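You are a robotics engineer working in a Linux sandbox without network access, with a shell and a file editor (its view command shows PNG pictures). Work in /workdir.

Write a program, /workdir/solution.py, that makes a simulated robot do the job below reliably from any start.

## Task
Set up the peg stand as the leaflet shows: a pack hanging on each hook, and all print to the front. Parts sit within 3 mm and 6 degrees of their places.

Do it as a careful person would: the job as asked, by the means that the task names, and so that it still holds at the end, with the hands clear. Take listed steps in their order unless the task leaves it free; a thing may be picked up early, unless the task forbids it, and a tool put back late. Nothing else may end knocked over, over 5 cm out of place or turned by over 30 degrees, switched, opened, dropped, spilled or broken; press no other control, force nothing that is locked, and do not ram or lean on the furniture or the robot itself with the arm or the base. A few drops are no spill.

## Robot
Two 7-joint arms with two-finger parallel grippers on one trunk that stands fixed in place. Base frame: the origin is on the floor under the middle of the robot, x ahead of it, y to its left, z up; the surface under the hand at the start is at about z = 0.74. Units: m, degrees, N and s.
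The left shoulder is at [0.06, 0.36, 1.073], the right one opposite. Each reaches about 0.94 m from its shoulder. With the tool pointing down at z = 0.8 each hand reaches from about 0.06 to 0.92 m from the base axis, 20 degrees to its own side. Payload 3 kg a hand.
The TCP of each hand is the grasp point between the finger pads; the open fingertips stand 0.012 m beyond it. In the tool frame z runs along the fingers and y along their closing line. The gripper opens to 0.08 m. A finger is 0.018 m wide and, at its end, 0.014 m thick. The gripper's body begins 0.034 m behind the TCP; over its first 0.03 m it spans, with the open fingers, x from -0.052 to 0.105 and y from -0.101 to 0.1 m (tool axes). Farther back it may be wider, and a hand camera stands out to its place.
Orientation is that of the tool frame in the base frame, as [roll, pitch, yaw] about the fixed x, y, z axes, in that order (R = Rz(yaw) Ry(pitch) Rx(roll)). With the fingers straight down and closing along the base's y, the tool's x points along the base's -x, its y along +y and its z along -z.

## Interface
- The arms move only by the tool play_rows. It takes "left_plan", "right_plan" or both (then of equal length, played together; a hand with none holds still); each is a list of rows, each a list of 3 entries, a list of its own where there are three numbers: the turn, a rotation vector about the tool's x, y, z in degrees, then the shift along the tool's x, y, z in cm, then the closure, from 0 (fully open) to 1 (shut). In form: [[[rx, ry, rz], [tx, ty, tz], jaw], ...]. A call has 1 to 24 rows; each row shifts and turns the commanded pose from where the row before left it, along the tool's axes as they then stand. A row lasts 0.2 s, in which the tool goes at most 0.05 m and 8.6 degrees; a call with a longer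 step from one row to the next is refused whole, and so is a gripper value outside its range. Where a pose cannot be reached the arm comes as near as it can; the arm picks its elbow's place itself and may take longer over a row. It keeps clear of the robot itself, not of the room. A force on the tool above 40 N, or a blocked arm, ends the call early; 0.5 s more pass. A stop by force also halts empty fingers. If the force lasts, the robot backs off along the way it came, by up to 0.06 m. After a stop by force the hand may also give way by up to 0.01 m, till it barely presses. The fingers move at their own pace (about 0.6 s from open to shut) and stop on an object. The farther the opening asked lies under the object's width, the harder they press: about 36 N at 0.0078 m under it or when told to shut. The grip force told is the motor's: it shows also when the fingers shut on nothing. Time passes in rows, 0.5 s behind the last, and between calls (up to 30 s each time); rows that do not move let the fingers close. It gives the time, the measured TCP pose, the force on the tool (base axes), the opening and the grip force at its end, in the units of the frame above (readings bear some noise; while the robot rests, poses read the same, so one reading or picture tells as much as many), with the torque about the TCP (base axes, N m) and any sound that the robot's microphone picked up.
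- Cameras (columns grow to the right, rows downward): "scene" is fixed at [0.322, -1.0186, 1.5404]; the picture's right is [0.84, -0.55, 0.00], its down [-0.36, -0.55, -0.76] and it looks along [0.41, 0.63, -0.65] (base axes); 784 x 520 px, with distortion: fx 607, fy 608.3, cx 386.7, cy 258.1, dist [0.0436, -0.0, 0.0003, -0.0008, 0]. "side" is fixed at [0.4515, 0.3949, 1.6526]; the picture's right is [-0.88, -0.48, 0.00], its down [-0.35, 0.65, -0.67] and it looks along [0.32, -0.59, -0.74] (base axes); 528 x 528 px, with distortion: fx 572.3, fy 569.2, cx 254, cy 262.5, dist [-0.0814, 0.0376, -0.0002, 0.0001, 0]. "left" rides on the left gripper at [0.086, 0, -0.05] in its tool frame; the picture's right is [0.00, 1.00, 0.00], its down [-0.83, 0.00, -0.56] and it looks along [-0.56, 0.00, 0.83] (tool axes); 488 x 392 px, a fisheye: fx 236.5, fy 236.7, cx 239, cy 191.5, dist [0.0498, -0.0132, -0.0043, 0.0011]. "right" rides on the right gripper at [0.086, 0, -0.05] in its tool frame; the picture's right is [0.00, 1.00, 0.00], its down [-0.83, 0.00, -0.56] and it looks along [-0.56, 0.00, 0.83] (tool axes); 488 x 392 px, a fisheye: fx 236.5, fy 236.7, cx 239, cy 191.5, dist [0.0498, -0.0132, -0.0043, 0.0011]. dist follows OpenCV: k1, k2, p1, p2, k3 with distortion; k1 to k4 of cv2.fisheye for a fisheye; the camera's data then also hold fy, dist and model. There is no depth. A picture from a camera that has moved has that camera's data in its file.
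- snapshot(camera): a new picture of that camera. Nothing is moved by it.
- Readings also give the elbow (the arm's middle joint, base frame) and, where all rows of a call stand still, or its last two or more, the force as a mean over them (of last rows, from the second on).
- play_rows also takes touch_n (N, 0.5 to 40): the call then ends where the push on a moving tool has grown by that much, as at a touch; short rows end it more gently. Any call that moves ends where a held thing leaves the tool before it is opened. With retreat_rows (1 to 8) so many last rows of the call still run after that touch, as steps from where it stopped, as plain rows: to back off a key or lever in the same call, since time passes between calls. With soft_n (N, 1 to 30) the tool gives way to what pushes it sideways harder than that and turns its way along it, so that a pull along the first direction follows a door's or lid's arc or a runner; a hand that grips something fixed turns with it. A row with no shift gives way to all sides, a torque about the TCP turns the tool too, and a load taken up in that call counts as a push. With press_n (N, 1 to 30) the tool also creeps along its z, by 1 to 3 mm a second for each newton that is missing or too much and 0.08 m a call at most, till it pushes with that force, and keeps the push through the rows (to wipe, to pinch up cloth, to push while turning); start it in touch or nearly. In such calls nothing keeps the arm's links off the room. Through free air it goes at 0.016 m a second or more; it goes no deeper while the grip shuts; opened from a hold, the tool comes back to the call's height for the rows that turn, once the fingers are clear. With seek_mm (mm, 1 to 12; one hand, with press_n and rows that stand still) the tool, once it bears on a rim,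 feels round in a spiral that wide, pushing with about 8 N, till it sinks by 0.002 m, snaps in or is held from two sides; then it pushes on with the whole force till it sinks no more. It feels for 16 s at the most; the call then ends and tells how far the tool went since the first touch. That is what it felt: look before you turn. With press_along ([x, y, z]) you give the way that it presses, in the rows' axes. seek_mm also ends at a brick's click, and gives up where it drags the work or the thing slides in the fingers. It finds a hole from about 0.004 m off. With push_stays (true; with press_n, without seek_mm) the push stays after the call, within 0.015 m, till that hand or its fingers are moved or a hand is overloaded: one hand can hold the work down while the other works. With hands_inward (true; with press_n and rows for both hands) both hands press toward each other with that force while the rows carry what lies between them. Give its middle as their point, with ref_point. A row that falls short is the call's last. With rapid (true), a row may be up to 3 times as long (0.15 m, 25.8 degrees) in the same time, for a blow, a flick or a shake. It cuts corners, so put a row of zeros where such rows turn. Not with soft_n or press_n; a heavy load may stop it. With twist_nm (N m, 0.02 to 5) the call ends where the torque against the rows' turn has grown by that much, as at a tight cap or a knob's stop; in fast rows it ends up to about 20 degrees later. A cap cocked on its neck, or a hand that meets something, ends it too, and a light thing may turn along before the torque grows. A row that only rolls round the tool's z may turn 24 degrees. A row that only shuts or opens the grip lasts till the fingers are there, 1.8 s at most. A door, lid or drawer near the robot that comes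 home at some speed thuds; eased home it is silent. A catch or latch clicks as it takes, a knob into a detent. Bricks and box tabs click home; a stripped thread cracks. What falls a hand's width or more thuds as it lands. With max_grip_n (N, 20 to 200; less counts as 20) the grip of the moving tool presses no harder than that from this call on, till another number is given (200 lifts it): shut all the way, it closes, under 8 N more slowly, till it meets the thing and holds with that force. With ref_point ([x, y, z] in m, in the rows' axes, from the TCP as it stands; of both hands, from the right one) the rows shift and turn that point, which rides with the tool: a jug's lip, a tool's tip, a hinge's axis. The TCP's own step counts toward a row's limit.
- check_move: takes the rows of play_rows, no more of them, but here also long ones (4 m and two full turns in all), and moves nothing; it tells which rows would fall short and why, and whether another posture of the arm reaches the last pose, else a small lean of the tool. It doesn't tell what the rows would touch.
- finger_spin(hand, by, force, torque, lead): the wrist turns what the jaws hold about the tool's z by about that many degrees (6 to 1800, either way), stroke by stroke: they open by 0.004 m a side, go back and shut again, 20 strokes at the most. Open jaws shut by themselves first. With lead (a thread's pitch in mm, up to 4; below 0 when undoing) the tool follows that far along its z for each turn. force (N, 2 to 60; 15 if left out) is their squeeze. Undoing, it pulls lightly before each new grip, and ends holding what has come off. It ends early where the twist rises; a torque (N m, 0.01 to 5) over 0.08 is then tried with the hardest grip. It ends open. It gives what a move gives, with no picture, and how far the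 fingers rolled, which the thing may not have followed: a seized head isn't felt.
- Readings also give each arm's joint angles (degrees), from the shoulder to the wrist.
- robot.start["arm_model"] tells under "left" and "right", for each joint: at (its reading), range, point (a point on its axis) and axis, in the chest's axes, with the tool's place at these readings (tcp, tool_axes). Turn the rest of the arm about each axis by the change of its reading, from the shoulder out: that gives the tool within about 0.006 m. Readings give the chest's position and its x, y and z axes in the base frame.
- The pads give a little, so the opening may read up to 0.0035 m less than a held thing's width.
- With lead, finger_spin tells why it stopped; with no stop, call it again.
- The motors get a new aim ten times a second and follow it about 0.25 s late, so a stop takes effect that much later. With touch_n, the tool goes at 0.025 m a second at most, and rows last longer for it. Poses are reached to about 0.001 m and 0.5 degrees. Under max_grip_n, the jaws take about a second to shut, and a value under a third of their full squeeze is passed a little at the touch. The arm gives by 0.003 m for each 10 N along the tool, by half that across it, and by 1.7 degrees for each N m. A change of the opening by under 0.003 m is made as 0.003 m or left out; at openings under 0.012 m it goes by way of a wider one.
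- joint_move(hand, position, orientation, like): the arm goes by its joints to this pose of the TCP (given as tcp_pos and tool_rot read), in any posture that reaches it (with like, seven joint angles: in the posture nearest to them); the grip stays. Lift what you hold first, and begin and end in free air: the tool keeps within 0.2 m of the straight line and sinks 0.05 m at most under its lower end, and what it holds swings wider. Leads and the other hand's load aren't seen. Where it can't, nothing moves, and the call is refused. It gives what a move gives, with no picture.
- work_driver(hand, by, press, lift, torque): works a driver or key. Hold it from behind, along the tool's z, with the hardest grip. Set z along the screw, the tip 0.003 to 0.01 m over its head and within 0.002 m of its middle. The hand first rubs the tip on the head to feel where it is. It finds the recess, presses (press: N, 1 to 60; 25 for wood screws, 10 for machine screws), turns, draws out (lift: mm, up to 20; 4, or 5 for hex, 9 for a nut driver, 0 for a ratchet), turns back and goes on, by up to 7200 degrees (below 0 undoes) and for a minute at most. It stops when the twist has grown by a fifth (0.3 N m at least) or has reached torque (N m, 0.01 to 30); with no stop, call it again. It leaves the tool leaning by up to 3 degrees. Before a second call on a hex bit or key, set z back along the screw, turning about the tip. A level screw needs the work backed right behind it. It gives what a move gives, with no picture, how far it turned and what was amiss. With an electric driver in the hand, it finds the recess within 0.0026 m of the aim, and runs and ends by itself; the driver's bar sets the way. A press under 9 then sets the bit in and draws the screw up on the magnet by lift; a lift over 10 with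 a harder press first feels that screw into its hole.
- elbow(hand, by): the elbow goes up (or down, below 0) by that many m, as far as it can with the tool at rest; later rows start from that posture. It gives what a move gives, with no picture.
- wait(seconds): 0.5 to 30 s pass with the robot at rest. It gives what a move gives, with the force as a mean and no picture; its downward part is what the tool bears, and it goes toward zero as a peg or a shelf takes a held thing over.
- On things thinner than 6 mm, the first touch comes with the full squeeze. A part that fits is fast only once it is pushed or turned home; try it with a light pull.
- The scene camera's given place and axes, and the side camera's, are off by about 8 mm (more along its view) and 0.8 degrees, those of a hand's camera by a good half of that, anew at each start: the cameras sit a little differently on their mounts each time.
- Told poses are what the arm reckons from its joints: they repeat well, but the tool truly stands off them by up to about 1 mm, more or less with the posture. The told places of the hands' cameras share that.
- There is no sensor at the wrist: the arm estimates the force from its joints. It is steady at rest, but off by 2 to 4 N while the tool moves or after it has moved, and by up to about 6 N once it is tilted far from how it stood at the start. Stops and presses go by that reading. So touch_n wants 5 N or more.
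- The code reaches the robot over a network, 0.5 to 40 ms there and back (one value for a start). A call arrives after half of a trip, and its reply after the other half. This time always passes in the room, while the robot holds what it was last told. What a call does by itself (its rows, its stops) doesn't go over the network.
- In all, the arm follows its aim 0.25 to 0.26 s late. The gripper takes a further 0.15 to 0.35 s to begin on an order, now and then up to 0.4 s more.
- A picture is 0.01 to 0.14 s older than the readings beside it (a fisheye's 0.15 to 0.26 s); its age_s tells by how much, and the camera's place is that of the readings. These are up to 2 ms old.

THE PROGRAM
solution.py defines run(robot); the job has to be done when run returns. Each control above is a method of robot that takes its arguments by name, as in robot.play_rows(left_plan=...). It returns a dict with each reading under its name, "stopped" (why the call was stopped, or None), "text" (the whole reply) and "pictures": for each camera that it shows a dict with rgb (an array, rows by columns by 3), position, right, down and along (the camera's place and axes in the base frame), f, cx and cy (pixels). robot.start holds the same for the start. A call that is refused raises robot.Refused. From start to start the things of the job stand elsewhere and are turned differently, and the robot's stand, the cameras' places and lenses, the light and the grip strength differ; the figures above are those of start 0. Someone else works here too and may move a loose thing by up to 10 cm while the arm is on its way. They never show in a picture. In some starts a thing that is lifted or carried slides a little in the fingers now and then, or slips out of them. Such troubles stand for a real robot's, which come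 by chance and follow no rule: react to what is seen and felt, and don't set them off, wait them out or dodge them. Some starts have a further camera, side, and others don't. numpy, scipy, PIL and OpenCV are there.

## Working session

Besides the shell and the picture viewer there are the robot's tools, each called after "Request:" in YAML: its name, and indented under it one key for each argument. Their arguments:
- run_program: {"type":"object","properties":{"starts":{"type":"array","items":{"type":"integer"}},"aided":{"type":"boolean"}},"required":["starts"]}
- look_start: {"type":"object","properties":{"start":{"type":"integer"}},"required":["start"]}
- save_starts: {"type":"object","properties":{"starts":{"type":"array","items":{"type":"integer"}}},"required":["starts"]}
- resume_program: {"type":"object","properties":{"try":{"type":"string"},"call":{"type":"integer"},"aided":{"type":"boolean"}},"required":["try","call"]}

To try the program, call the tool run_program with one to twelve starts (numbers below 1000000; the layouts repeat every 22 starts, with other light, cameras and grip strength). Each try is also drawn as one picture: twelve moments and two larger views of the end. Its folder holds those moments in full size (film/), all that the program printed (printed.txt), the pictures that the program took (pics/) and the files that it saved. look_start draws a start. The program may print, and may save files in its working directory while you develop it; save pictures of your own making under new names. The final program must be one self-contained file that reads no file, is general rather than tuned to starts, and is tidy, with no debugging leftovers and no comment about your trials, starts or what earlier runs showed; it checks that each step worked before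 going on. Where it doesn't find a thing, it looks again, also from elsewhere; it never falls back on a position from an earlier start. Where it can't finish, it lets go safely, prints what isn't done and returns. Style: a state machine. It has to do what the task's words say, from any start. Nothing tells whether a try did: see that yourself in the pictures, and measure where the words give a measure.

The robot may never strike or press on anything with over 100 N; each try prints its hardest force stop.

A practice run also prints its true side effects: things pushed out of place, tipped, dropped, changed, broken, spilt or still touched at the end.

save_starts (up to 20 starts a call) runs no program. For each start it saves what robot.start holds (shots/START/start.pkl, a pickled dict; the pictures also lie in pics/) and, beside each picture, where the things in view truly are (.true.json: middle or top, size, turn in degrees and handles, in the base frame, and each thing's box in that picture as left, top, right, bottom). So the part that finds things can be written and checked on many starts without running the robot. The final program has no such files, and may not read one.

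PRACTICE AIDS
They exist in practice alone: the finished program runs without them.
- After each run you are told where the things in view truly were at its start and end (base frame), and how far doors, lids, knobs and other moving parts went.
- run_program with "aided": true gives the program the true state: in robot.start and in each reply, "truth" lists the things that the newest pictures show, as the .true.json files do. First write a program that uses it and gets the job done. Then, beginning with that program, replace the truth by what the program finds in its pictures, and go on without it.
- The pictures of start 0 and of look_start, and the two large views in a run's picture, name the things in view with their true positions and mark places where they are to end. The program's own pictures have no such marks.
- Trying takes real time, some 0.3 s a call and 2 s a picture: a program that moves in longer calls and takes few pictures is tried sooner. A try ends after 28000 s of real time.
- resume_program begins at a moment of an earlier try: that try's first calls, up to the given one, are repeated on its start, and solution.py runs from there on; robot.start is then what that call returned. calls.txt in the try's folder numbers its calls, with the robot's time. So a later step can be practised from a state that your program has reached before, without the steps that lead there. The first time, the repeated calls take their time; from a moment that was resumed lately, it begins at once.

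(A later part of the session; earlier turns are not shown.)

```bash
cd /workdir && sed -n 330,592p src/f_planner.py
```

```text
        forearms = []
        for arm, poses in ((giver, hand[None]), (giver.other, hands)):
            wrists = backed(poses, WRIST_TO_TCP)[:, :3, 3]
            to_elbow = unit(arm.kinematics.shoulder + 0.15 * Z - wrists)
            forearms.append(wrists + np.multiply.outer([0, 0.1, 0.2, 0.3], to_elbow))
        return 8 * ramp(length(forearms[0][:, None] - forearms[1]).min((0, 1)), 0.21, 0.14)

    # ---- the order of grasps

    def route(self, thing, goals, last_resort=False):
        """The cheapest steps that bring a thing to one of the goals; each names the grasp taken there."""
        carrier = thing.carrier
        grasps = list(self.grasps[thing.shape])
        obstacles = self.scene.obstacles(thing)
        if carrier:
            grasps.append(carrier.grasp._replace(pose=inverse(carrier.grip)))
        own = np.array([grasp.cost for grasp in grasps])
        fit = np.array([0.0 if self.suits_goal(thing, grasp) else np.inf for grasp in grasps])
        finish = {arm: self.costs(arm, goals, grasps, obstacles) + fit for arm in self.arms}
        if carrier:
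            own[-1] = np.inf
            reached = {(carrier, len(grasps) - 1): (0.0, [])}
        else:
            origins = self.origins(thing)
            reached = {(arm, g): (costs.min() + own[g], [Step(origins[costs.argmin()], arm, grasps[g])])
                       for arm in self.arms for g, costs in enumerate(self.costs(arm, origins, grasps, obstacles).T)
                       if np.isfinite(costs.min())}
        stops, best, fresh = [], (np.inf, None), reached
        for depth in range(5):
            for (arm, g), (cost, steps) in fresh.items():
                goal = finish[arm][:, g].argmin()
                if cost + finish[arm][goal, g] < best[0]:
                    best = cost + finish[arm][goal, g], steps + [Step(goals[goal], arm, None)]
            least = min((cost for cost, _ in (reached if depth < 2 else fresh).values()), default=np.inf)
            if best[0] <= least + (1 + (depth == 1)) * REGRASP_COST + 2:
                break
            if depth < 2:
                sites = self.stops(thing, depth == 0, last_resort)
                if sites:
                    costs = {arm: self.costs(arm, sites, grasps, obstacles) for arm in self.arms}
                    stops += [(site, {arm: costs[arm][s] for arm in self.arms}) for s, site in enumerate(sites)]
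            fresh = {state: way for state, way in self.extend(reached, stops, grasps, own).items()
                     if way[0] < reached.get(state, (np.inf,))[0]}
            reached = reached | fresh
        self.planned_stops[thing] = [step.site for step in best[1] or () if step.site.kind == "table"]
        return best[1]

    def takings(self, sites, grasps, obstacles):
        """All steps that can be made of these sites and grasps, the cheapest first."""
        options = [(cost + grasp.cost, Step(site, arm, grasp)) for arm in (self.arms if sites and grasps else ())
                   for site, costs in zip(sites, self.costs(arm, sites, grasps, obstacles))
                   for cost, grasp in zip(costs, grasps) if np.isfinite(cost)]
        return [step for _, step in sorted(options, key=lambda option: option[0])]

    def shifting(self, thing, *without):
        """The step, as a route, that takes a thing which no planned grasp suits, to lay it down in the open."""
        for step in self.takings(self.origins(thing)[:1], rough_grasps(thing), self.scene.obstacles(thing, *without)):
            hands = np.array([backed(step.grasp.pose, back) for back in (0, 0.01, 0.025)])
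            if hand_boxes(step.grasp.opening).at(hands).clearance(thing.shape.solid).min() > 2.5 * MM:
                return [step]
        return None

    def clearing(self, thing):
        """A part that keeps the hands from a thing, and the step that takes it away; None if there is none."""
        scene = self.scene
        laden = [scene.hook_in(slot) for slot in map(scene.hanging_slot, scene.known()) if slot is not None]
        near = [part for part in scene.known(thing, *laden)
                if part in scene.parts and length(part.middle - thing.middle) < 0.2 + part.shape.radius]
        if not self.shifting(thing, *near):
            return None
        self.tight_spots.append(thing.middle)
        for part in sorted(near, key=lambda part: (not scene.is_over_frame(part), part is not scene.header)):
            if self.shifting(thing, *(other for other in near if other is not part)):
                near.remove(part)
        for part in near:
            grasps = [grasp._replace(rough=True) for grasp in self.grasps[part.shape]]
            steps = self.takings(self.origins(part), grasps, scene.obstacles(part)) or self.shifting(part)
            if steps:
                return part, steps[0]
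        return None

    def is_in_tight_spot(self, thing):
        return thing.pose is not None and any(length(thing.middle - spot) < 0.03 for spot in self.tight_spots)

    def can_be_slid(self, thing):
        return thing is self.scene.header and abs(thing.pose[2, 0]) > 0.8 and thing.middle[2] < TABLE_Z + 0.04

    def dragging(self, thing):
        """The step, as a route, that slides the lying header under a fingertip to where it can be taken."""
        scene, upper_face = self.scene, thing.pose[:3, 0] * np.sign(thing.pose[2, 0])
        if not self.can_be_slid(thing):
            return None
        flat = nudged(thing.pose, np.r_[0, 0, TABLE_Z + 2 * MM - thing.middle[2], swing(upper_face, Z)], thing.middle)
        solids, solid = Boxes.join(other.solid for other in scene.known(thing)), thing.shape.solid
        ways, ends = [], []
        for yaw, distance in itertools.product(range(0, 360, 30), (0.04, 0.06, 0.08, 0.1, 0.13)):
            offset = turn(Z * yaw * DEG) @ X * distance
            way = moved(thing.pose, np.linspace(0, 1, 7)[:, None] * offset)
            gaps = solid.at(way).clearance(solids)
            if (gaps.min() > min(gaps[0], 0) - 1.5 * MM and solid.at(moved(flat, offset)).clearance(solids)[0] > 0.012
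                    and scene.table.margin(thing.middle + offset) > 0.065):
                ways.append(list(way))
                ends.append(Site("table", lifted(moved(flat, offset), LIFT), 12 * distance))
        if not ends:
            return None
        ease = self.retaking(thing, ends)
        sites = [Site("drag", ways[k], ease[k]) for k in np.argsort(ease)[:6] if ease[k] < HOPELESS]
        return self.takings(sites, presses(thing, (0, 45, -45, 90, -90)), scene.obstacles(thing))[:1]

    def towing(self, thing):
        """The step, as a route, that tows the lying header by one end: past what is in its way, then to the robot."""
        scene = self.scene
        solids = Boxes.join(other.solid for other in scene.known(thing))
        for side in (1, -1) if self.can_be_slid(thing) else ():
            along = side * unit(thing.pose[:3, 1] * [1, 1, 0])
            way = moved(thing.pose, np.arange(0, 0.25, 0.01)[:, None] * along)
            fingertips = (way @ shift(0, side * TOW_POINT, HEADER_HEIGHT / 2))[:, :3, 3]
            gaps = thing.shape.solid.at(way).clearance(solids)
            is_free = (gaps > min(gaps[0], 0) - 3 * MM) & (scene.table.margin(fingertips) > 0.025)
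            count = np.cumprod(is_free).sum()
            if count and fingertips[count - 1, 0] > WITHIN_REACH + 0.02:
                inward = np.linspace(0, WITHIN_REACH - fingertips[count - 1, 0], 4)[1:, None] * X
                site = Site("drag", [way[0], way[count - 1], *moved(way[count - 1], inward)], 0.0)
                steps = self.takings([site], presses(thing, [side * TOW_POINT]), scene.obstacles(thing))
                if steps:
                    return steps[:1]
        return None

    def suits_goal(self, thing, grasp):
        """A grip at its middle keeps the header level; a pack's grip has to keep the hand's back off the hook's tab."""
        if thing is self.scene.header:
            return abs(grasp.pose[1, 3]) < 0.08 and abs(grasp.pose[0, 1]) > 0.99
        return thing in self.scene.hooks or grasp.pose[0, 0] > -math.cos(11 * DEG)

    def stops(self, thing, plain, last_resort):
        """Where the grasp can be changed: the plain ways, or the further ones.

        A hook is handed over only as a last resort, since from that height it may bounce off the table.
        """
        rests = thing.shape.rests
        if thing in self.scene.packs:
            return self.set_downs(thing, rests[:1]) if plain else self.set_downs(thing, rests[1:], 1)
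        if thing is self.scene.header:
            upright = thing.pose[2, 2] > 0.9
            return self.hand_overs(thing, upright and plain) if plain or upright else []
        if last_resort and not plain:
            return self.hand_overs(thing, False)
        return self.set_downs(thing, rests[2:], 1 if plain else 4)

    def extend(self, reached, stops, grasps, own):
        """All grasps that can be had by one more change, each with its cheapest steps."""
        further, clashes, grips = {}, {}, np.array([grasp.pose for grasp in grasps])
        for site, costs in stops:
            arrivals = sorted(((cost + costs[arm][g], arm.side, g, arm, steps)
                               for (arm, g), (cost, steps) in reached.items() if np.isfinite(costs[arm][g])),
                              key=lambda arrival: arrival[:3])
            for cost, _, g, arm, steps in arrivals[:12 if site.kind == "hand-over" else 1]:
                options = {taker: costs[taker] + own + cost + REGRASP_COST for taker in self.arms}
                if site.kind == "hand-over":
                    if g not in clashes:
                        clashes[g] = self.hands_clash(grasps[g], grasps)
                    hands = site.way[0] @ grips
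                    options = {arm.other: options[arm.other] + clashes[g] + self.arms_clash(arm, hands[g], hands)}
                for taker, totals in options.items():
                    for h in np.nonzero(np.isfinite(totals))[0]:
                        if totals[h] < further.get((taker, h), (np.inf,))[0]:
                            further[taker, h] = totals[h], steps + [Step(site, taker, grasps[h])]
        return further

    # ---- paths

    def moving_parts(self, arm):
        parts = [hand_boxes(arm.width)]
        return Boxes.join(parts + ([arm.held.shape.solid.at(arm.grip)] if arm.held else []))

    def surroundings(self, arm):
        return Boxes.join([self.scene.obstacles(arm.held), arm.other.solid])

    @staticmethod
    def corner_sets(start, goal, shoulder, laden):
        """Lists of corners between two places, short ones first. A load stays low, so that it can't fall far."""
        lowest, highest = sorted((start[2], goal[2]))
        levels = [highest + rise for rise in (0, 0.03, 0.07, 0.12, 0.18, 0.25)]
        if laden:
            levels += list(np.arange(lowest, highest - 0.015, 0.025))
        sets = [[]]
        for level, style in itertools.product(levels, range(5)):
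            a, b = (np.r_[end[:2], level] for end in (start, goal))
            inward = [end + unit((shoulder - end) * [1, 1, 0]) * 0.06 * (style - 2) for end in (a, b)]
            sets.append([[a, b], [a, np.r_[a[0], b[1:]], b], [a, np.r_[b[0], a[1:]], b], inward, inward][style])

        def effort(corners):
            places = np.array([start] + corners + [goal])
            heights = (places[1:, 2] + places[:-1, 2]) / 2 - lowest
            return length(np.diff(places, axis=0)) @ (1 + laden * heights / 0.02)

        random = np.random.default_rng(0)
        return sorted(sets, key=effort) + [[end + random.normal(size=3) * [0.07, 0.1, 0.07] + [-0.05, 0, 0.1]
                                            for end in (start, goal)] for _ in range(120)]

    def path(self, arm, goal):
        """Hand poses, close together, that lead to the goal clear of everything; None if there are none."""
        kinematics, start = arm.kinematics, arm.pose
        (end_joints,), _ = kinematics.solve(goal[None])
        parts, obstacles = self.moving_parts(arm), self.surroundings(arm)
        reckoned = kinematics.forward(np.array([arm.joints, end_joints]))[0]
        ends_turn = turn_vector(np.array([start, goal]) @ inverse(reckoned))
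        turning = max(angle_between(start, goal) * DEG, abs(end_joints - arm.joints)[6]) * 0.12
        for corners in self.corner_sets(start[:3, 3], goal[:3, 3], kinematics.shoulder, bool(arm.held)):
            places = np.array([start[:3, 3]] + corners + [goal[:3, 3]])
            legs = length(np.diff(places, axis=0)) + 1e-6
            shares = legs * ([0] + [1] * (len(legs) - 2) + [0] if corners else [1])
            shares /= shares.sum()
            counts = np.ceil(np.maximum(legs, shares * turning) / 0.015).astype(int) * ((legs > MM) | (shares > 0))
            along = np.concatenate([[0]] + [k + np.arange(1, n + 1) / n for k, n in enumerate(counts) if n])
            points = np.column_stack([np.interp(along, range(len(places)), column) for column in places.T])
            share = np.interp(along, range(len(places)), np.r_[0, np.cumsum(shares)])[:, None]
            seeds = arm.joints + share * (end_joints - arm.joints)
            hands = pose(turn(ends_turn[0] + share * (ends_turn[1] - ends_turn[0]))
                         @ kinematics.forward(seeds)[0][:, :3, :3], points)
            gone = np.interp(along, range(len(places)), np.r_[0, np.cumsum(np.maximum(legs, shares * turning))])
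            from_ends = np.array([gone, gone[-1] - gone])
            hand_gaps = parts.at(hands).clearance(obstacles)
            if self.keeps_gap(hand_gaps, 0.018, from_ends) and self.stays_over_table(arm, hands):
                joints, strain = kinematics.solve(hands, seeds)
                arm_gaps = kinematics.limbs(joints).clearance(self.scene.obstacles(arm.held))
                if (np.isfinite(strain) | (from_ends.min(0) < 0.03)).all() and self.keeps_gap(arm_gaps, 0, from_ends):
                    stops = (along % 1 == 0) | (np.arange(len(along)) % 2 == 0)
                    return list(hands[stops][1:])
        return None

    @staticmethod
    def keeps_gap(gaps, wanted, from_ends):
        """Whether the gaps along a path are as wanted; near an end, the gap that it has there will do."""
        at_ends = gaps[[0, -1], None] - 2 * MM + 0.18 * np.maximum(from_ends - 0.02, 0)
        return (gaps >= np.minimum(wanted, at_ends.min(0))).all()

    def stays_over_table(self, arm, hands):
        if not arm.held:
            return True
        margins = self.scene.table.margin(transform(hands @ arm.grip, arm.held.shape.middle[None])[:, 0])
        return margins.min() >= min(0.08, margins[0] - 0.01, margins[-1] - 0.01)

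    # ---- places to look from

    def viewpoints(self, arm, points, distance, preference):
        """Hand poses that see these points, best first; preference costs the directions towards the camera."""
        middle, camera = points.mean(0), arm.camera
        turns = np.array([tool((0, 0, 0), yaw, tilt) for yaw in range(0, 360, 20) for tilt in (-30, -10, 10, 28)])
        cameras = [turns @ camera.mount @ about(X, -down) for down in (0, 14)]
        hands = np.concatenate([moved(turns, middle - aimed[:, :3, 2] * distance * scale - aimed[:, :3, 3])
                                for aimed in cameras for scale in (1, 1.35, 1.8)])
        eyes = (hands @ camera.mount)[:, :3, 3]
        obstacles = self.surroundings(arm)
        joints, cost = arm.kinematics.solve(hands)
        cost += preference(unit(eyes - middle)) + length(eyes - middle) / distance
        cost += 2 * crowding(arm.kinematics.limbs(joints).clearance(arm.other.solid), 0.03, -5 * MM)
        cost += 0.8 * length(hands[:, :3, 3] - arm.pose[:3, 3]) + angle_between(hands, arm.pose) / 400
        cost += 3 * (1 - camera.shows(transform(inverse(hands), points), arm.width).mean(1))
        cost[(self.moving_parts(arm).at(hands).clearance(obstacles) < 0.035) | (hands[:, 2, 3] < SAFE_HEIGHT)] = np.inf
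        for k in np.nonzero(np.isfinite(cost))[0]:
            cost[k] += 3 * (obstacles.entry(eyes[k], points - eyes[k]) < 0.85).mean()
        return [hands[k] for k in np.argsort(cost)[:6] if np.isfinite(cost[k])]
```

```bash
cd /workdir && cat build.sh; cat src/z_dev.py; cat src/x_inject.py; cat src/h_main.py
```

```text
#!/bin/sh
# build.sh [dev [extra.py ...] | final | resume STATEFILE [extra.py ...]]
cd /workdir; cat src/[a-h]_*.py > sol.py
m=$1; [ -n "$1" ] && shift
if [ "$m" = dev ]; then cat sol.py src/z_dev.py "$@" > solution.py
elif [ "$m" = resume ]; then f=$1; shift; cat sol.py src/z_dev.py "$@" > solution.py
  python3 -c "
import base64,sys,os
f='$f'; _,n,st=os.path.basename(f)[:-4].split('_',2)
print('RESUME = (%r, %r, %d)'%(base64.b64encode(open(f,'rb').read()).decode(),st,int(n)))" >> solution.py
elif [ "$m" = final ]; then cp sol.py solution.py; fi


# ================================================================ development only
import pickle, time, copy, base64, zlib, traceback, sys, io
np.set_printoptions(precision=1, suppress=True, linewidth=220)
DEV = dict(log=None, t=0.0, n=0, calls=0, truth=[], job=None, cpu=time.process_time())
PACKCOL = {'pack of hair pins': 'red', 'pack of hair ties': 'blue', 'pack of hair clips': 'yellow'}
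def heading(frame): return math.atan2(frame[1, 0], frame[0, 0]) / DEG
def log(*a):
    print('%6.1f #%d' % (DEV['t'], DEV['calls']), *a, file=DEV['log']); DEV['log'].flush()
def perr(T, U):
    return np.r_[(T[:3, 3] - U[:3, 3]) * 1e3, np.degrees(turn_vector(T @ inverse(U)))].round(1)
import warnings; warnings.filterwarnings('ignore', 'Gimbal')
def pstr(T):
    return 'None' if T is None else '(%.4f %.4f %.4f)' % tuple(T[:3, 3]) + str(Rotation.from_matrix(T[:3, :3]).as_euler('xyz', degrees=True).round(1))
CENTRE = {FRAME: ('peg stand frame', (-40, 0, 108)), HOOK: ('display hook', (-30, 0, -5)), HEADER: ('header board', (0, 0, 35))}
CENTRE.update({PACKS[c]: (n, (0, 0, 53)) for n, c in PACKCOL.items()})
def vs_truth(thing):
    if thing.pose is None or thing.shape not in CENTRE: return ''
    name, c = CENTRE[thing.shape]; mine = (thing.pose @ shift(*c))[:3, 3]
    ts = [t for t in DEV['truth'] if t['name'] == name]
    if not ts: return ''
    t = min(ts, key=lambda t: length(mine - t['centre']))
    return 'ERR %s yaw %.1f tilt %.1f/%s' % (((mine - t['centre']) * 1e3).round(1), (heading(thing.pose) - t['yaw'] - 90 + 180) % 360 - 180, np.degrees(np.arccos(np.clip(thing.pose[2, 2], -1, 1))), t.get('tilt'))
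class Spy:
    def __init__(s, robot): s.r = robot; s.start = robot.start; s.Refused = robot.Refused
    def play_rows(s, **k):
        r = s.r.play_rows(**k); DEV['t'] = r['t']; DEV['calls'] += 1
        side = 'left' if 'left_plan' in k else 'right'
        DEV['text'] = r['text']
        snd = [l for l in r['text'].split('\n') if 'sound' in l or 'thud' in l or 'heard' in l]
        if r['stopped'] and 'as much as was asked' not in r['stopped'] or snd: log('   STOP', side, (r['stopped'] or '')[:130], 'F', r[side + '_contact_force'], snd)
        return r
    def joint_move(s, **k):
        r = s.r.joint_move(**k); DEV['calls'] += 1; log('   joint_move', k['hand'], np.round(k['like']), '->', r[k['hand'] + '_joint angles'], r['stopped']); return r
    def snapshot(s, **k):
        r = s.r.snapshot(**k); DEV['calls'] += 1; DEV['truth'] = (r.get('truth') or []) + [t for t in DEV['truth'] if DEV.get('tt') == DEV['calls'] - 2 and t['name'] not in [u['name'] for u in r.get('truth') or []]]; DEV['tt'] = DEV['calls']
        return r
def wrap(cls, name, after):
    f = getattr(cls, name)
    def g(*a, **k):
        r = f(*a, **k); after(r, *a, **k); return r
    setattr(cls, name, g)
def _look(v, arm):
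    DEV['n'] += 1; v.n = DEV['n']; sc = DEV['job'].scene
    pickle.dump(dict(rgb=v.rgb, hand=v.hand, parts=tuple(v.robot_parts), side=arm.side, w=arm.width, mount_error=arm.camera.mount_error, wood=arm.camera.wood, told=arm.camera.told_mount,
                     focal=arm.camera.focal, centre=arm.camera.centre, bend=arm.camera.bend, truth=DEV['truth'], poses=[t.pose for t in sc.things], held=[bool(t.carrier) for t in sc.things],
                     grasp=arm.grasp and tuple(arm.grasp), margins=None if sc.table is None else (sc.table.margins * 200).astype(np.uint8)), open('v%03d.pkl' % v.n, 'wb'))
wrap(Arm, 'look', _look)
wrap(Arm, 'read', lambda r, a, reply: setattr(a, 'force', np.array(reply[a.side + '_contact_force'])))
wrap(View, '__init__', lambda r, s, c, rgb, *a: setattr(s, 'rgb', rgb))
_pol = Scene._polish
def _polish(s, thing, ev, *a):
    r = _pol(s, thing, ev, *a); DEV.setdefault('merits', []).append(round(float(r.merit), 2)); return r
Scene._polish = _polish
def merits(): return DEV.pop('merits', [])
_follow = Scene.follow
def follow(s, thing, views, spread, **k):
    b = thing.pose; r = _follow(s, thing, views, spread, **k)
    log('   follow', thing.name, [v.n for v in views], r, merits(), 'moved', perr(thing.pose, b), vs_truth(thing)); return r
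Scene.follow = follow
_track = Scene.track
def track(s, thing, views, base=None):
    b = thing.pose; r = _track(s, thing, views, base)
    log('   track', thing.name, [v.n for v in views], r, 'moved', perr(thing.pose, b), vs_truth(thing)); return r
Scene.track = track
_measure = Scene.measure
def measure(s, priors, views, *a, **k):
    b = {t: t.pose for t in priors}; r = _measure(s, priors, views, *a, **k)
    for t in priors:
        if r[t] < .55 or abs(perr(t.pose, b[t])).max() > 1 or len(priors) > 1: log('   measure', t.name, [v.n for v in views], 'met %.2f' % r[t], 'moved', perr(t.pose, b[t]), vs_truth(t))
    return r
Scene.measure = measure
wrap(Scene, 'find', lambda r, s, t, v: log('   find', t.name, [x.n for x in v], sorted(merits())[::-1][:3], 'DIM' if t.is_dim and r else '', pstr(t.pose), vs_truth(t)))
wrap(Thing, 'lose', lambda r, t: log('   LOST', t.name, pstr(t.last_pose)))
wrap(Arm, 'jaws', lambda r, a, w, **k: k and log('   jaws', a.side, w, k, '->', a.width, 'F', a.force))
def _feel(r, a, hands, *x, **k): (r or length(a.force) > 5) and log('   feel', a.side, r, 'left', perr(a.pose, hands[-1]), 'F', a.force)
wrap(Arm, 'feel', _feel)
def _move(r, a, hands, *x, **k):
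    e = perr(a.pose, hands[-1])
    if length(e[:3]) > 1.8: log('   move', a.side, len(hands), pstr(hands[-1]), e, 'q', np.degrees(a.joints).round().astype(int))
wrap(Arm, 'move', _move)
_mv = Arm.move
def mv(a, hands, *x, **k):
    try: return _mv(a, hands, *x, **k)
    except FellShort: log('   SHORT', a.side, pstr(hands[-1]), perr(a.pose, hands[-1]), 'q', np.degrees(a.joints).round(), 'other', pstr(a.other.pose), [l[:300] for l in DEV['text'].split('\n') if 'row' in l or 'reach' in l]); raise
Arm.move = mv
def _ins(r, s, arm, base=None):
    if arm.held is s.scene.header and base: log('   header in seat', perr(arm.held.pose, s.scene.header_place()))
wrap(Skills, 'inspect', _ins)
def gdesc(g):
    T = g.pose; return '%s%s from%s cam%s' % ('xyz'[abs(T[:3, 1]).argmax()], (T[:3, 3] * 1e3).round().astype(int), (-T[:3, 2] * 100).round().astype(int), (T[:3, 0] * 10).round().astype(int))
wrap(Planner, 'route', lambda r, *a, **k: log('   route', 'NONE' if r is None else ' | '.join(
    '%s %s %s %s' % (s.site.kind, pstr(s.site.way[0]) if s.site.kind in ('table', 'hand-over') else 'lean%d' % round(angle_between(s.site.lean, np.eye(3))), s.arm.side, gdesc(s.grasp) if s.grasp else '') for s in r)))
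wrap(Planner, 'shifting', lambda r, p, t, *w: log('   shifting', [x.name for x in w], r and (r[0].arm.side, pstr(t.pose @ r[0].grasp.pose), 'w %.0f' % (r[0].grasp.width * 1e3), gdesc(r[0].grasp))))
wrap(Planner, 'dragging', lambda r, p, t: log('   dragging', r and (r[0].arm.side, pstr(t.pose @ r[0].grasp.pose), (r[0].site.way[-1] - r[0].site.way[0])[:3, 3] * 1e3, r[0].site.cost, gdesc(r[0].grasp))))
wrap(Planner, 'towing', lambda r, p, t: log('   shifting: towing', r and (r[0].arm.side, pstr(t.pose @ r[0].grasp.pose), (np.array(r[0].site.way) - r[0].site.way[0])[[1, -1], :2, 3].ravel() * 1e3)))
wrap(Planner, 'clearing', lambda r, p, t: log('   shifting: clearing', r and (r[0].name, r[1].arm.side, gdesc(r[1].grasp))))
wrap(Arm, 'wipe', lambda r, a, *x: log('   wipe', pstr(a.pose), a.force))
SHAPES = dict(FRAME=FRAME, RACK=RACK, HOLDER=HOLDER, HOOK=HOOK, HEADER=HEADER, LEAFLET=LEAFLET, **PACKS)
class P(pickle.Pickler):
    def persistent_id(s, o):
        if isinstance(o, Spy): return 'robot'
        if isinstance(o, Shape): return [k for k, v in SHAPES.items() if v is o][0]
        if isinstance(o, np.ndarray) and o.size > 50000 and o.dtype != np.uint8: return 'big'
        if isinstance(o, type) and o.__name__ in globals() and globals()[o.__name__] is o: return 'class:' + o.__name__
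def save_state(job, name):
    g, t = job.planner.grasps, job.scene.table; job.planner.grasps = None
    if t: t.small = np.rint(t.margins * 1000).clip(0, 255).astype(np.uint8)
    f = io.BytesIO(); P(f).dump((job, DEV['n'])); job.planner.grasps = g
    open('state_%04d_%s.bin' % (DEV['calls'], name), 'wb').write(zlib.compress(f.getvalue()))
def load_state(blob, robot):
    class U(pickle.Unpickler):
        def persistent_load(s, k): return robot if k == 'robot' else None if k == 'big' else globals()[k[6:]] if k.startswith('class:') else SHAPES[k]
    job, DEV['n'] = U(io.BytesIO(zlib.decompress(blob))).load()
    job.planner.grasps = Planner(job.scene, job.skills.arms).grasps
    job.planner.__dict__.setdefault('random', np.random.default_rng(0))
    job.planner.__dict__.setdefault('tight_spots', []); job.planner.__dict__.setdefault('planned_stops', {})
    for th in job.scene.things: th.__dict__.setdefault('is_dim', False)
    t = job.scene.table; t.margins = t.small / 1000.
    t.grid = np.stack(np.meshgrid([TABLE_Z], np.arange(0.2, 1.4, t.CELL), np.arange(-1.2, 0.8, t.CELL), indexing="ij"), -1)[..., [1, 2, 0]]
    for a in job.skills.arms:
        c = a.camera; c.rays = c._rays(); c.usable = (c.rays[..., 2] > math.cos(60 * DEG)) & ((c.rays @ c.told_mount[2, :3]) > 0.26)
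    return job
def mem():
    try:
        import resource; return resource.getrusage(resource.RUSAGE_SELF).ru_maxrss // 1024
    except Exception: return -1
def spy_state(name):
    f = getattr(Job, name)
    def g(job):
        log(name.upper(), job.task and (job.task.thing.name, job.task.slot), 'cpu %.0f' % (time.process_time() - DEV['cpu']), 'mem', mem())
        if name in ('choose', 'plan', 'recover'): save_state(job, name)
        if name == 'plan' and DEV.get('at_plan'): DEV['at_plan'](job)
        try: return f(job)
        except Trouble as e: log('TROUBLE', e); raise
    setattr(Job, name, g)
for st in State:
    if st is not State.DONE: spy_state(st.name.lower())
RESUME = None
def run(robot):
    DEV['log'] = open('log.txt', 'w'); spy = Spy(robot)
    try:
        if RESUME:
            job = DEV['job'] = load_state(base64.b64decode(RESUME[0]), spy); DEV['calls'] = RESUME[2]
            job.run(State[RESUME[1].upper()])
        else:
            job = DEV['job'] = Job(spy); job.run()
        sc = job.scene
        log('END', [(t.name, perr(t.pose, p)) for t, p in [(sc.packs[k], sc.pack_place(k)) for k in range(3)] + [(sc.header, sc.header_place())] if t.pose is not None])
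    except Exception:
        log(traceback.format_exc()); print(traceback.format_exc()[-600:])

# ---- practice: let things fall on purpose, to try the recovery
CHANCE = dict(hook=0.0, pack=0.7, header=1.0); STOP_AFTER = None; SEED = 0
_play0 = Arm._play
def _play(arm, rows, **o):
    th = arm.held
    if th is None or arm.other.held: return _play0(arm, rows, **o)
    sc = DEV['job'].scene; rng = DEV.setdefault('rng', np.random.default_rng(int(abs(arm.camera.focal[0]) * 1000) + SEED)); plans = DEV.setdefault('plans', {})
    kind = th.name.split()[-1]; key = (kind, DEV['job'].task.slot)
    if key not in plans:
        u = rng.random()
        plans[key] = None if rng.random() > CHANCE[kind] else ['way', rng.uniform(0.05, {'header': 1.0}.get(kind, 0.6))] if u < {'hook': .15, 'pack': .4, 'header': .6}[kind] else \
            ['x', rng.uniform(-130, -5 if kind != 'pack' else -70)] if u < .6 or kind != 'hook' else ['z', rng.uniform(25, 46)]
    p = plans[key]
    if p is None: return _play0(arm, rows, **o)
    T = arm.pose
    for k, (r, t, c) in enumerate(rows):
        T = T @ pose(turn(np.array(r) * DEG), np.array(t) / 100); x, y, z = (inverse(sc.frame.pose) @ T @ arm.grip)[:3, 3] * 1e3
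        if p[0] == 'way': p[1] -= length(np.array(t)) / 100
        near = DEV.get('staged') == key and abs(y) < 100
        if x < -125 and abs(y) < 100 and z > 30: DEV['staged'] = key
        if p[0] == 'way' and p[1] < 0 or p[0] == 'x' and near and x > p[1] or p[0] == 'z' and near and x > -8 and z - BAR_TOP < p[1]:
            plans[key] = None; log('INJECT', th.name, p[0], np.round([x, y, z]))
            side = arm.side + '_plan'; still = [0, 0, 0]
            arm.robot.play_rows(**{side: rows[:k + 1]}, **o)
            arm.robot.play_rows(**{side: [[still, still, max(0, 1 - (arm.width + 0.012) / 0.08)]] * 5})
            real = arm.robot.play_rows
            arm.robot.play_rows = lambda **k: (arm.robot.__dict__.pop('play_rows'), dict(real(**k), stopped='left the tool'))[1]
            return _play0(arm, [[still, still, max(0, 1 - (arm.width + 0.012) / 0.08)]])
    return _play0(arm, rows, **o)
Arm._play = _play
def _at_plan(job):
    if STOP_AFTER and STOP_AFTER(job): log('STOPPED FOR PRACTICE'); raise SystemError('stop')
DEV['at_plan'] = _at_plan


# ---------------------------------------------------------------- the state machine

class State(Enum):
    SURVEY = "look over the whole table"
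    CHOOSE = "take up the first open task"
    SEARCH = "look for a thing that has gone"
    PLAN = "find the next step towards the thing's place"
    MAKE_ROOM = "turn to a part that keeps the hands from it"
    PICK = "take the thing"
    HAND_OVER = "pass it to the other hand"
    DRAG = "slide it to where it can be taken"
    PUT = "put it in its place, or down for a new grasp"
    LAY_ASIDE = "lay it on the table as it is held"
    CHECK = "see that it stayed where it was put"
    REVIEW = "measure the whole stand"
    RECOVER = "draw back and look again after a trouble"
    GIVE_UP = "lay down what is held"
    FINISH = "report, and take the hands away"
    DONE = "return"


Task = namedtuple("Task", "thing slot")

STATE_FOR_SITE = {"origin": State.PICK, "hand-over": State.HAND_OVER, "drag": State.DRAG}
SURVEY_OFFSETS = np.array([[0, 0, 0], [-0.05, 0.06, 0.02], [0.02, -0.06, 0.03], [-0.09, 0, 0]])
SEARCH_RADII = (0.09, 0.18)
MOST_TROUBLES = 20
USUAL_PLANS, MOST_PLANS = 12, 70


class Job:
    """Runs the skills in the leaflet's order. Each handler returns the next state."""

    def __init__(self, robot):
        self.robot = robot
        self.skills = Skills(robot)
        self.scene, self.planner = self.skills.scene, self.skills.planner
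        self.task = self.step = self.putter = None
        self.counts = Counter()

    def run(self, state=State.SURVEY):
        while state is not State.DONE:
            try:
                state = getattr(self, state.name.lower())()
            except Exception as trouble:  # a failed step, a refused call or a fit that broke down
                print(f"{state.name}: {trouble}")
                state = self.after_trouble(state)

    def after_trouble(self, state):
        if state in (State.PICK, State.HAND_OVER, State.DRAG, State.PUT):
            self.planner.shun(self.task.thing, self.step)
        if state is State.FINISH:
            return State.DONE
        if state is State.GIVE_UP:
            return State.FINISH
        return State.RECOVER if self.count("trouble") <= MOST_TROUBLES else State.GIVE_UP

    def count(self, what):
        """How often this has now happened in the present task."""
        self.counts[what, self.task] += 1
        return self.counts[what, self.task]

    def open_tasks(self):
        """What is not in its place: the hooks from the right, the packs from the left, the header."""
        scene, tasks = self.scene, []
        hung = [is_placed(pack, scene.pack_place(slot)) for slot, pack in enumerate(scene.packs)]
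        spare = [hook for hook in scene.hooks if hook not in map(scene.hook_in, range(3))]
        for slot in (2, 1, 0):
            if not scene.hook_in(slot) and all(scene.hanging_slot(pack) != slot for pack in scene.known()):
                spare.sort(key=lambda hook: -1 if hook.carrier else np.inf if hook.pose is None
                           else length(hook.middle - scene.hook_place(slot)[:3, 3]))
                tasks.append(Task(spare.pop(0), slot))
        tasks += [Task(pack, slot) for slot, pack in enumerate(scene.packs) if not hung[slot]]
        if not is_placed(scene.header, scene.header_place()):
            tasks.append(Task(scene.header, None))
        return tasks

    # ---- states

    def survey(self):
        done = self.count("survey") - 1
        if done == len(SURVEY_OFFSETS):
            return State.GIVE_UP
        self.skills.survey(SURVEY_OFFSETS[done])
        return State.SURVEY if self.scene.frame.pose is None else State.CHOOSE

    def choose(self):
        if self.scene.frame.pose is None:
            return State.SURVEY
        tasks = self.open_tasks()
        if not tasks:
            return State.REVIEW
        self.task = max(tasks, key=lambda task: (bool(task.thing.carrier), self.planner.is_in_tight_spot(task.thing)))
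        return State.SEARCH if self.task.thing.pose is None or self.newly_lost() else State.PLAN

    def newly_lost(self):
        return [thing for thing in self.scene.things
                if thing.pose is None and thing.last_pose is not None and self.counts[thing] < len(SEARCH_RADII)]

    def search(self):
        for thing in self.newly_lost():
            self.counts[thing] += 1
            self.skills.search(thing, SEARCH_RADII[self.counts[thing] - 1])
            if thing.pose is not None:
                self.counts[thing] = 0
            return State.CHOOSE
        return State.SURVEY

    def plan(self):
        plans = self.count("plan")
        if plans > MOST_PLANS:
            return State.GIVE_UP
        thing = self.task.thing
        if thing.carrier and thing.carrier.grasp.rough:
            return State.LAY_ASIDE
        last_resort = self.counts["laid aside", self.task] >= 2
        steps = self.planner.route(thing, self.planner.goals(*self.task), last_resort)
        if not steps and thing.carrier:
            return State.LAY_ASIDE
        steps = steps or self.planner.dragging(thing) or self.planner.shifting(thing) or self.planner.towing(thing)
        if not steps:
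            return State.MAKE_ROOM
        self.step = steps[0]
        if plans > USUAL_PLANS:  # the steps may be going round in a circle
            self.planner.shun(thing, self.step)
        return STATE_FOR_SITE.get(self.step.site.kind, State.PUT)

    def make_room(self):
        clearing = self.planner.clearing(self.task.thing)
        if not clearing:
            if self.count("no way") > 2:
                return State.GIVE_UP
            raise Trouble(f"there is no way to put the {self.task.thing.name} in its place")
        part, self.step = clearing
        self.task = Task(part, None)
        return State.PICK

    def pick(self):
        self.skills.pick(self.task.thing, self.step)
        return State.PLAN

    def hand_over(self):
        self.skills.hand_over(self.task.thing, self.step)
        return State.PLAN

    def drag(self):
        self.skills.drag(self.task.thing, self.step)
        self.task.thing.lose()
        return State.CHOOSE

    def put(self):
        self.putter = self.skills.put(self.task.thing, self.step.site)
        return State.CHECK

    def lay_aside(self):
        thing = self.task.thing
        self.count("laid aside")
        self.skills.lay_aside(thing.carrier)
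        thing.lose()
        return State.CHOOSE

    def check(self):
        thing = self.task.thing
        self.skills.check(thing, self.putter)
        if self.step.grasp is None and thing in [task.thing for task in self.open_tasks()]:
            self.skills.examine([thing], 0.18, 2)
        return State.CHOOSE

    def review(self):
        if not self.skills.examine([part for part in self.scene.parts if part.pose is not None], 0.27, 2):
            raise Trouble("there is no place to look at the stand from")
        return State.CHOOSE if self.open_tasks() else State.FINISH

    def recover(self):
        for arm in self.skills.arms:
            if self.scene.frame.pose is not None:
                self.skills.withdraw(arm)
        thing = self.task and self.task.thing
        if thing and thing.carrier:
            if self.count("trouble in hand") % 3 == 0 or thing.carrier.grasp.rough:
                return State.LAY_ASIDE
            self.skills.watch(thing.carrier)
            self.skills.inspect(thing.carrier)
        elif thing and thing.pose is not None:
            self.skills.examine([thing], 0.2, 2)
        return State.CHOOSE

    def give_up(self):
        for arm in self.skills.arms:
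            if arm.held:
                self.skills.lay_aside(arm)
        return State.FINISH

    def finish(self):
        if self.scene.frame.pose is None:
            print("Not done: the frame was not found.")
        elif self.open_tasks():
            print("Not in place:", ", ".join(task.thing.name for task in self.open_tasks()))
        else:
            print("The stand is set up.")
        for arm in self.skills.arms:
            self.skills.park(arm)
        return State.DONE


def run(robot):
    Job(robot).run()
```

View /workdir/runs/056_start225/pics/086_right.png

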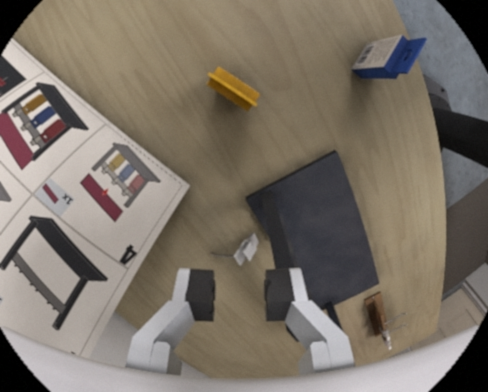

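```bash
cd /workdir && ./build.sh dev && cat lg.sh && sed -n 1,156p src/a_geometry.py | grep -n "^def \|^class " ; sed -n 1,140p src/d_arm.py
```

```text
#!/bin/sh
# lg.sh RUN START [from-call [to-call]] : log lines, shortened
f=$(ls -d /workdir/runs/$(printf %03d $(expr $1 + 0))_start$2)/log.txt
awk -v a=${3:-0} -v b=${4:-99999} '{n=substr($2,2)+0; if ($2 !~ /^#/ || (n>=a && n<=b)) print}' $f | sed -E 's/^ *[0-9.]+ //; s/ +/ /g; s/\[ /[/g; s/ \]/]/g; s/-0\. /0 /g; s/\. / /g; s/\.\]/]/g; s/ cpu [0-9]+//' | cut -c1-${W:-170}
30:def turn(vector):
36:def turn_vector(matrix):
42:def pose(rotation=np.eye(3), place=(0, 0, 0)):
49:def shift(*millimetres):
53:def about(axis, degrees):
57:def inverse(frame):
62:def transform(frame, points):
67:def moved(frame, offset):
71:def nudged(frame, step, pivot):
78:def length(vectors):
82:def unit(vectors):
86:def angle_between(first, second):
92:def swing(start, end):
98:class Boxes(namedtuple("Boxes", "poses halves")):
153:def box(x, y, z, frame=np.eye(4)):


# ---------------------------------------------------------------- arms

class Trouble(Exception):
    """A step didn't go as planned."""


class FellShort(Trouble):
    """The arm didn't get to a pose."""


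DOWN = pose(np.diag([-1.0, 1.0, -1.0]))
FULL_OPENING = 0.08
WRIST_TO_TCP = 0.207
GENTLE_GRIP, FULL_GRIP = 20, 200


def tool(place, yaw=0, tilt=0):
    """The hand pointing down, its fingers swung by tilt towards the direction yaw."""
    return moved(about(Z, yaw) @ about(Y, -tilt) @ DOWN, np.array(place, float))


def backed(hand, distance):
    return hand @ pose(place=[0, 0, -distance])


class Kinematics:
    """The arm's joints, for telling beforehand which poses it reaches with ease."""

    def __init__(self, model, chest):
        self.zero, self.limits = np.array(model["at"]) * DEG, np.array(model["range"]) * DEG
        self.points = transform(chest, np.array(model["point"]))
        self.axes = unit(np.array(model["axis"]) @ chest[:3, :3].T)
        self.hand = chest @ pose(turn(turn_vector(np.array(model["tool_axes"]).T)), model["tcp"])
        self.shoulder = self.points[0]
        self.span = length(self.points[3] - self.shoulder) + length(self.points[5] - self.points[3])
        self.cross = np.cross(np.eye(3), self.axes[:, None])

    def forward(self, joints):
        """The hand's poses, and a point on and the direction of each joint's axis."""
        rotation, place = np.tile(np.eye(3), (len(joints), 1, 1)), np.zeros((len(joints), 3))
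        points, axes = [], []
        angles = (joints - self.zero).T[..., None, None]
        for angle, point, axis, cross in zip(angles, self.points, self.axes, self.cross):
            points.append(rotation @ point + place)
            axes.append(rotation @ axis)
            rotation = rotation @ (np.eye(3) + np.sin(angle) * cross + (1 - np.cos(angle)) * cross @ cross)
            place = points[-1] - rotation @ point
        return pose(rotation, place) @ self.hand, np.stack(points, 1), np.stack(axes, 1)

    def may_reach(self, hands):
        return length(hands[..., :3, 3] - WRIST_TO_TCP * hands[..., :3, 2] - self.shoulder) < self.span + 0.09

    def _first_guess(self, hands):
        wrist = hands[:, :3, 3] - WRIST_TO_TCP * hands[:, :3, 2] - self.shoulder
        joints = np.tile(np.array([0, 15, 0, 100, 0, 65, 0]) * DEG, (len(hands), 1))
        joints[:, 0] = np.arctan2(wrist[:, 1], wrist[:, 0])
        guess, _, axes = self.forward(joints)
        upright = turn(swing(hands[:, :3, 2], guess[:, :3, 2])) @ hands[:, :3, :3]
        joints[:, 6] = (turn_vector(upright @ np.swapaxes(guess[:, :3, :3], 1, 2)) * axes[:, 6]).sum(1)
        return joints

    def solve(self, hands, seeds=None):
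        """Joint angles with the elbow up, and how awkward each pose is (infinite: out of reach)."""
        joints = self._first_guess(hands) if seeds is None else seeds.copy()
        freedom = np.array([1, 1, 0.3, 1, 1, 1, 1])
        for _ in range(26):
            now, points, axes = self.forward(joints)
            error = np.hstack([hands[:, :3, 3] - now[:, :3, 3], 0.3 * turn_vector(hands @ inverse(now))])
            columns = np.concatenate([np.cross(axes, now[:, None, :3, 3] - points), 0.3 * axes], -1) * freedom[:, None]
            damping = 0.2 * np.minimum(length(error), 0.08) + 1e-5
            normal = np.swapaxes(columns, 1, 2) @ columns + np.eye(6) * damping[:, None, None]
            step = (columns @ np.linalg.solve(normal, error[..., None]))[..., 0] * freedom
            joints += step / np.maximum(abs(step).max(1, keepdims=True) / 0.4, 1)
            joints[:, :6] = np.clip(joints[:, :6], self.limits[:6, 0], self.limits[:6, 1])
            joints[:, 3] = np.maximum(joints[:, 3], 24 * DEG)
        if seeds is None:
            lowest_roll = self.limits[6].mean() - math.pi
            joints[:, 6] = lowest_roll + (joints[:, 6] - lowest_roll) % (2 * math.pi)
        spare_reach = self.span - length(points[:, 5] - self.shoulder)
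        spare_turn = np.minimum(joints - self.limits[:, 0], self.limits[:, 1] - joints).min(1) / DEG
        strain = (ramp(spare_reach, 0.03, 0) + ramp(spare_reach, 0.008, 0) + ramp(spare_turn, 25, 5)
                  + 0.7 * ramp(joints[:, 5] / DEG, 20, 0) + 0.7 * ramp(abs(joints[:, 4]) / DEG, 60, 120))
        is_reached = (length(error) < 0.5 * MM) & (spare_reach > 1.5 * MM) & (spare_turn > 5)
        return joints, np.where(is_reached, strain, np.inf)

    def limbs(self, joints):
        """Boxes round the forearm and the wrist."""
        _, points, axes = self.forward(joints)
        wrist, across = points[:, 5], axes[:, 5]
        forearm = axes[:, 4] * np.sign(((wrist - points[:, 3]) * axes[:, 4]).sum(1, keepdims=True))
        offset = points[:, 6] - wrist
        offset = unit(offset - (offset * axes[:, 6]).sum(1, keepdims=True) * axes[:, 6])
        frames = [pose(np.stack([way, across, np.cross(way, across)], -1), wrist + way * ahead)
                  for way, ahead in ((forearm, -0.16), (offset, 0.044))]
        return Boxes(np.stack(frames, 1), np.array([[0.21, 0.1, 0.055], [0.09, 0.06, 0.06]]))


class Arm:
    """One arm: its readings, its moves, its camera and what it holds."""

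    def __init__(self, robot, side):
        start = robot.start
        self.robot, self.side = robot, side
        chest = pose(np.array(start["chest axes"]).T, start["chest position"])
        self.kinematics = Kinematics(start["arm_model"][side], chest)
        self.held = self.grasp = self.grip = None
        self.camera = self.other = None
        self.read(start)
        self.aim, self.closure = self.pose, 0.0

    def read(self, reply):
        rotation = Rotation.from_euler("xyz", reply[self.side + "_tool_rot"], degrees=True).as_matrix()
        self.pose = pose(rotation, reply[self.side + "_tcp_pos"])
        self.joints = np.array(reply[self.side + "_joint angles"]) * DEG
        self.width, self.squeeze = reply[self.side + "_gripper_width"], reply[self.side + "_finger_force"]
        if self.held:
            self.held.pose = self.pose @ self.grip

    @property
    def solid(self):
        limbs = self.kinematics.limbs(self.joints[None])
        return Boxes.join([hand_boxes(self.width).at(self.pose), Boxes(limbs.poses[0], limbs.halves)])

    @property
    def is_empty(self):
        """Whether the jaws, shut for the present grasp, have nothing between them."""
        return self.width < self.grasp.least_width or self.squeeze < 2

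    @property
    def is_twisted(self):
        """Whether the elbow has swung far round."""
        return abs(self.joints[2]) > 40 * DEG

    def hold(self, thing):
        """Note that the thing, where it is now, rides with this hand."""
        self.held, self.grip, thing.carrier = thing, inverse(self.pose) @ thing.pose, self

    def hold_as(self, facing):
```

Request:
run_program:
  starts: [225]
  aided: true

```text
start 225: the program ran to its end; ended at 549 s after 394 calls; force stops 0; side effects: none; picture: runs/057_start225/film.png
truly, at the start (base frame, m): display hook middle [0.68, 0.115, 0.785], turned -90.0 degrees; pack of hair pins middle [0.731, -0.783, 0.793], turned -157.0 degrees; display hook middle [0.68, 0.05, 0.785], turned -90.0 degrees; pack of hair ties middle [0.6, -0.489, 0.793], turned -150.0 degrees; display hook middle [0.68, -0.015, 0.785], turned -90.0 degrees; pack of hair clips middle [0.77, -0.531, 0.793], turned 116.0 degrees; header board middle [0.845, 0.08, 0.781], turned -90.0 degrees; peg stand frame middle [0.76, -0.25, 0.848], turned -90.0 degrees
truly, at the end (base frame, m): display hook middle [0.77, -0.165, 0.899], turned -90.0 degrees; pack of hair pins middle [0.764, -0.165, 0.839], turned -90.0 degrees; display hook middle [0.77, -0.25, 0.899], turned -90.0 degrees; pack of hair ties middle [0.764, -0.25, 0.839], turned -90.0 degrees; display hook middle [0.77, -0.336, 0.899], turned -90.0 degrees; pack of hair clips middle [0.765, -0.336, 0.839], turned -90.0 degrees; header board middle [0.8, -0.25, 0.975], turned -90.0 degrees
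The stand is set up.
```

```bash
cd /workdir && ls -t tmp | head -20; ls runs/057_start225/*.bin | head -8; ls -t *.py | head -20; ls bak
```

```text
t6.py
e.py
a.png
t5.py
t4.py
t3.py
t2.py
t1.py
v3.py
v1.py
v2.py
f2.txt
f1.txt
r1.txt
r0.txt
t.py
back.pkl
v.py
packw.txt
c.png
runs/057_start225/state_0026_choose.bin
runs/057_start225/state_0026_plan.bin
runs/057_start225/state_0042_plan.bin
runs/057_start225/state_0091_choose.bin
runs/057_start225/state_0091_plan.bin
runs/057_start225/state_0108_plan.bin
runs/057_start225/state_0139_choose.bin
runs/057_start225/state_0139_plan.bin
solution.py
sol.py
framemv.py
t_fall5.py
t_up2.py
t_routes.py
t_hookrest.py
t_hang.py
t_r101.py
sheet.py
t_flip2.py
t_up.py
t_flip.py
t_r92b.py
t_r92.py
t_r82d.py
t_r82c.py
t_r82b.py
t_r82.py
tools.py
final_a.py
final_b.py
final_c.py
final_d.py
final_e.py
final_f.py
final_g.py
final_h.py
src_ctx9
```

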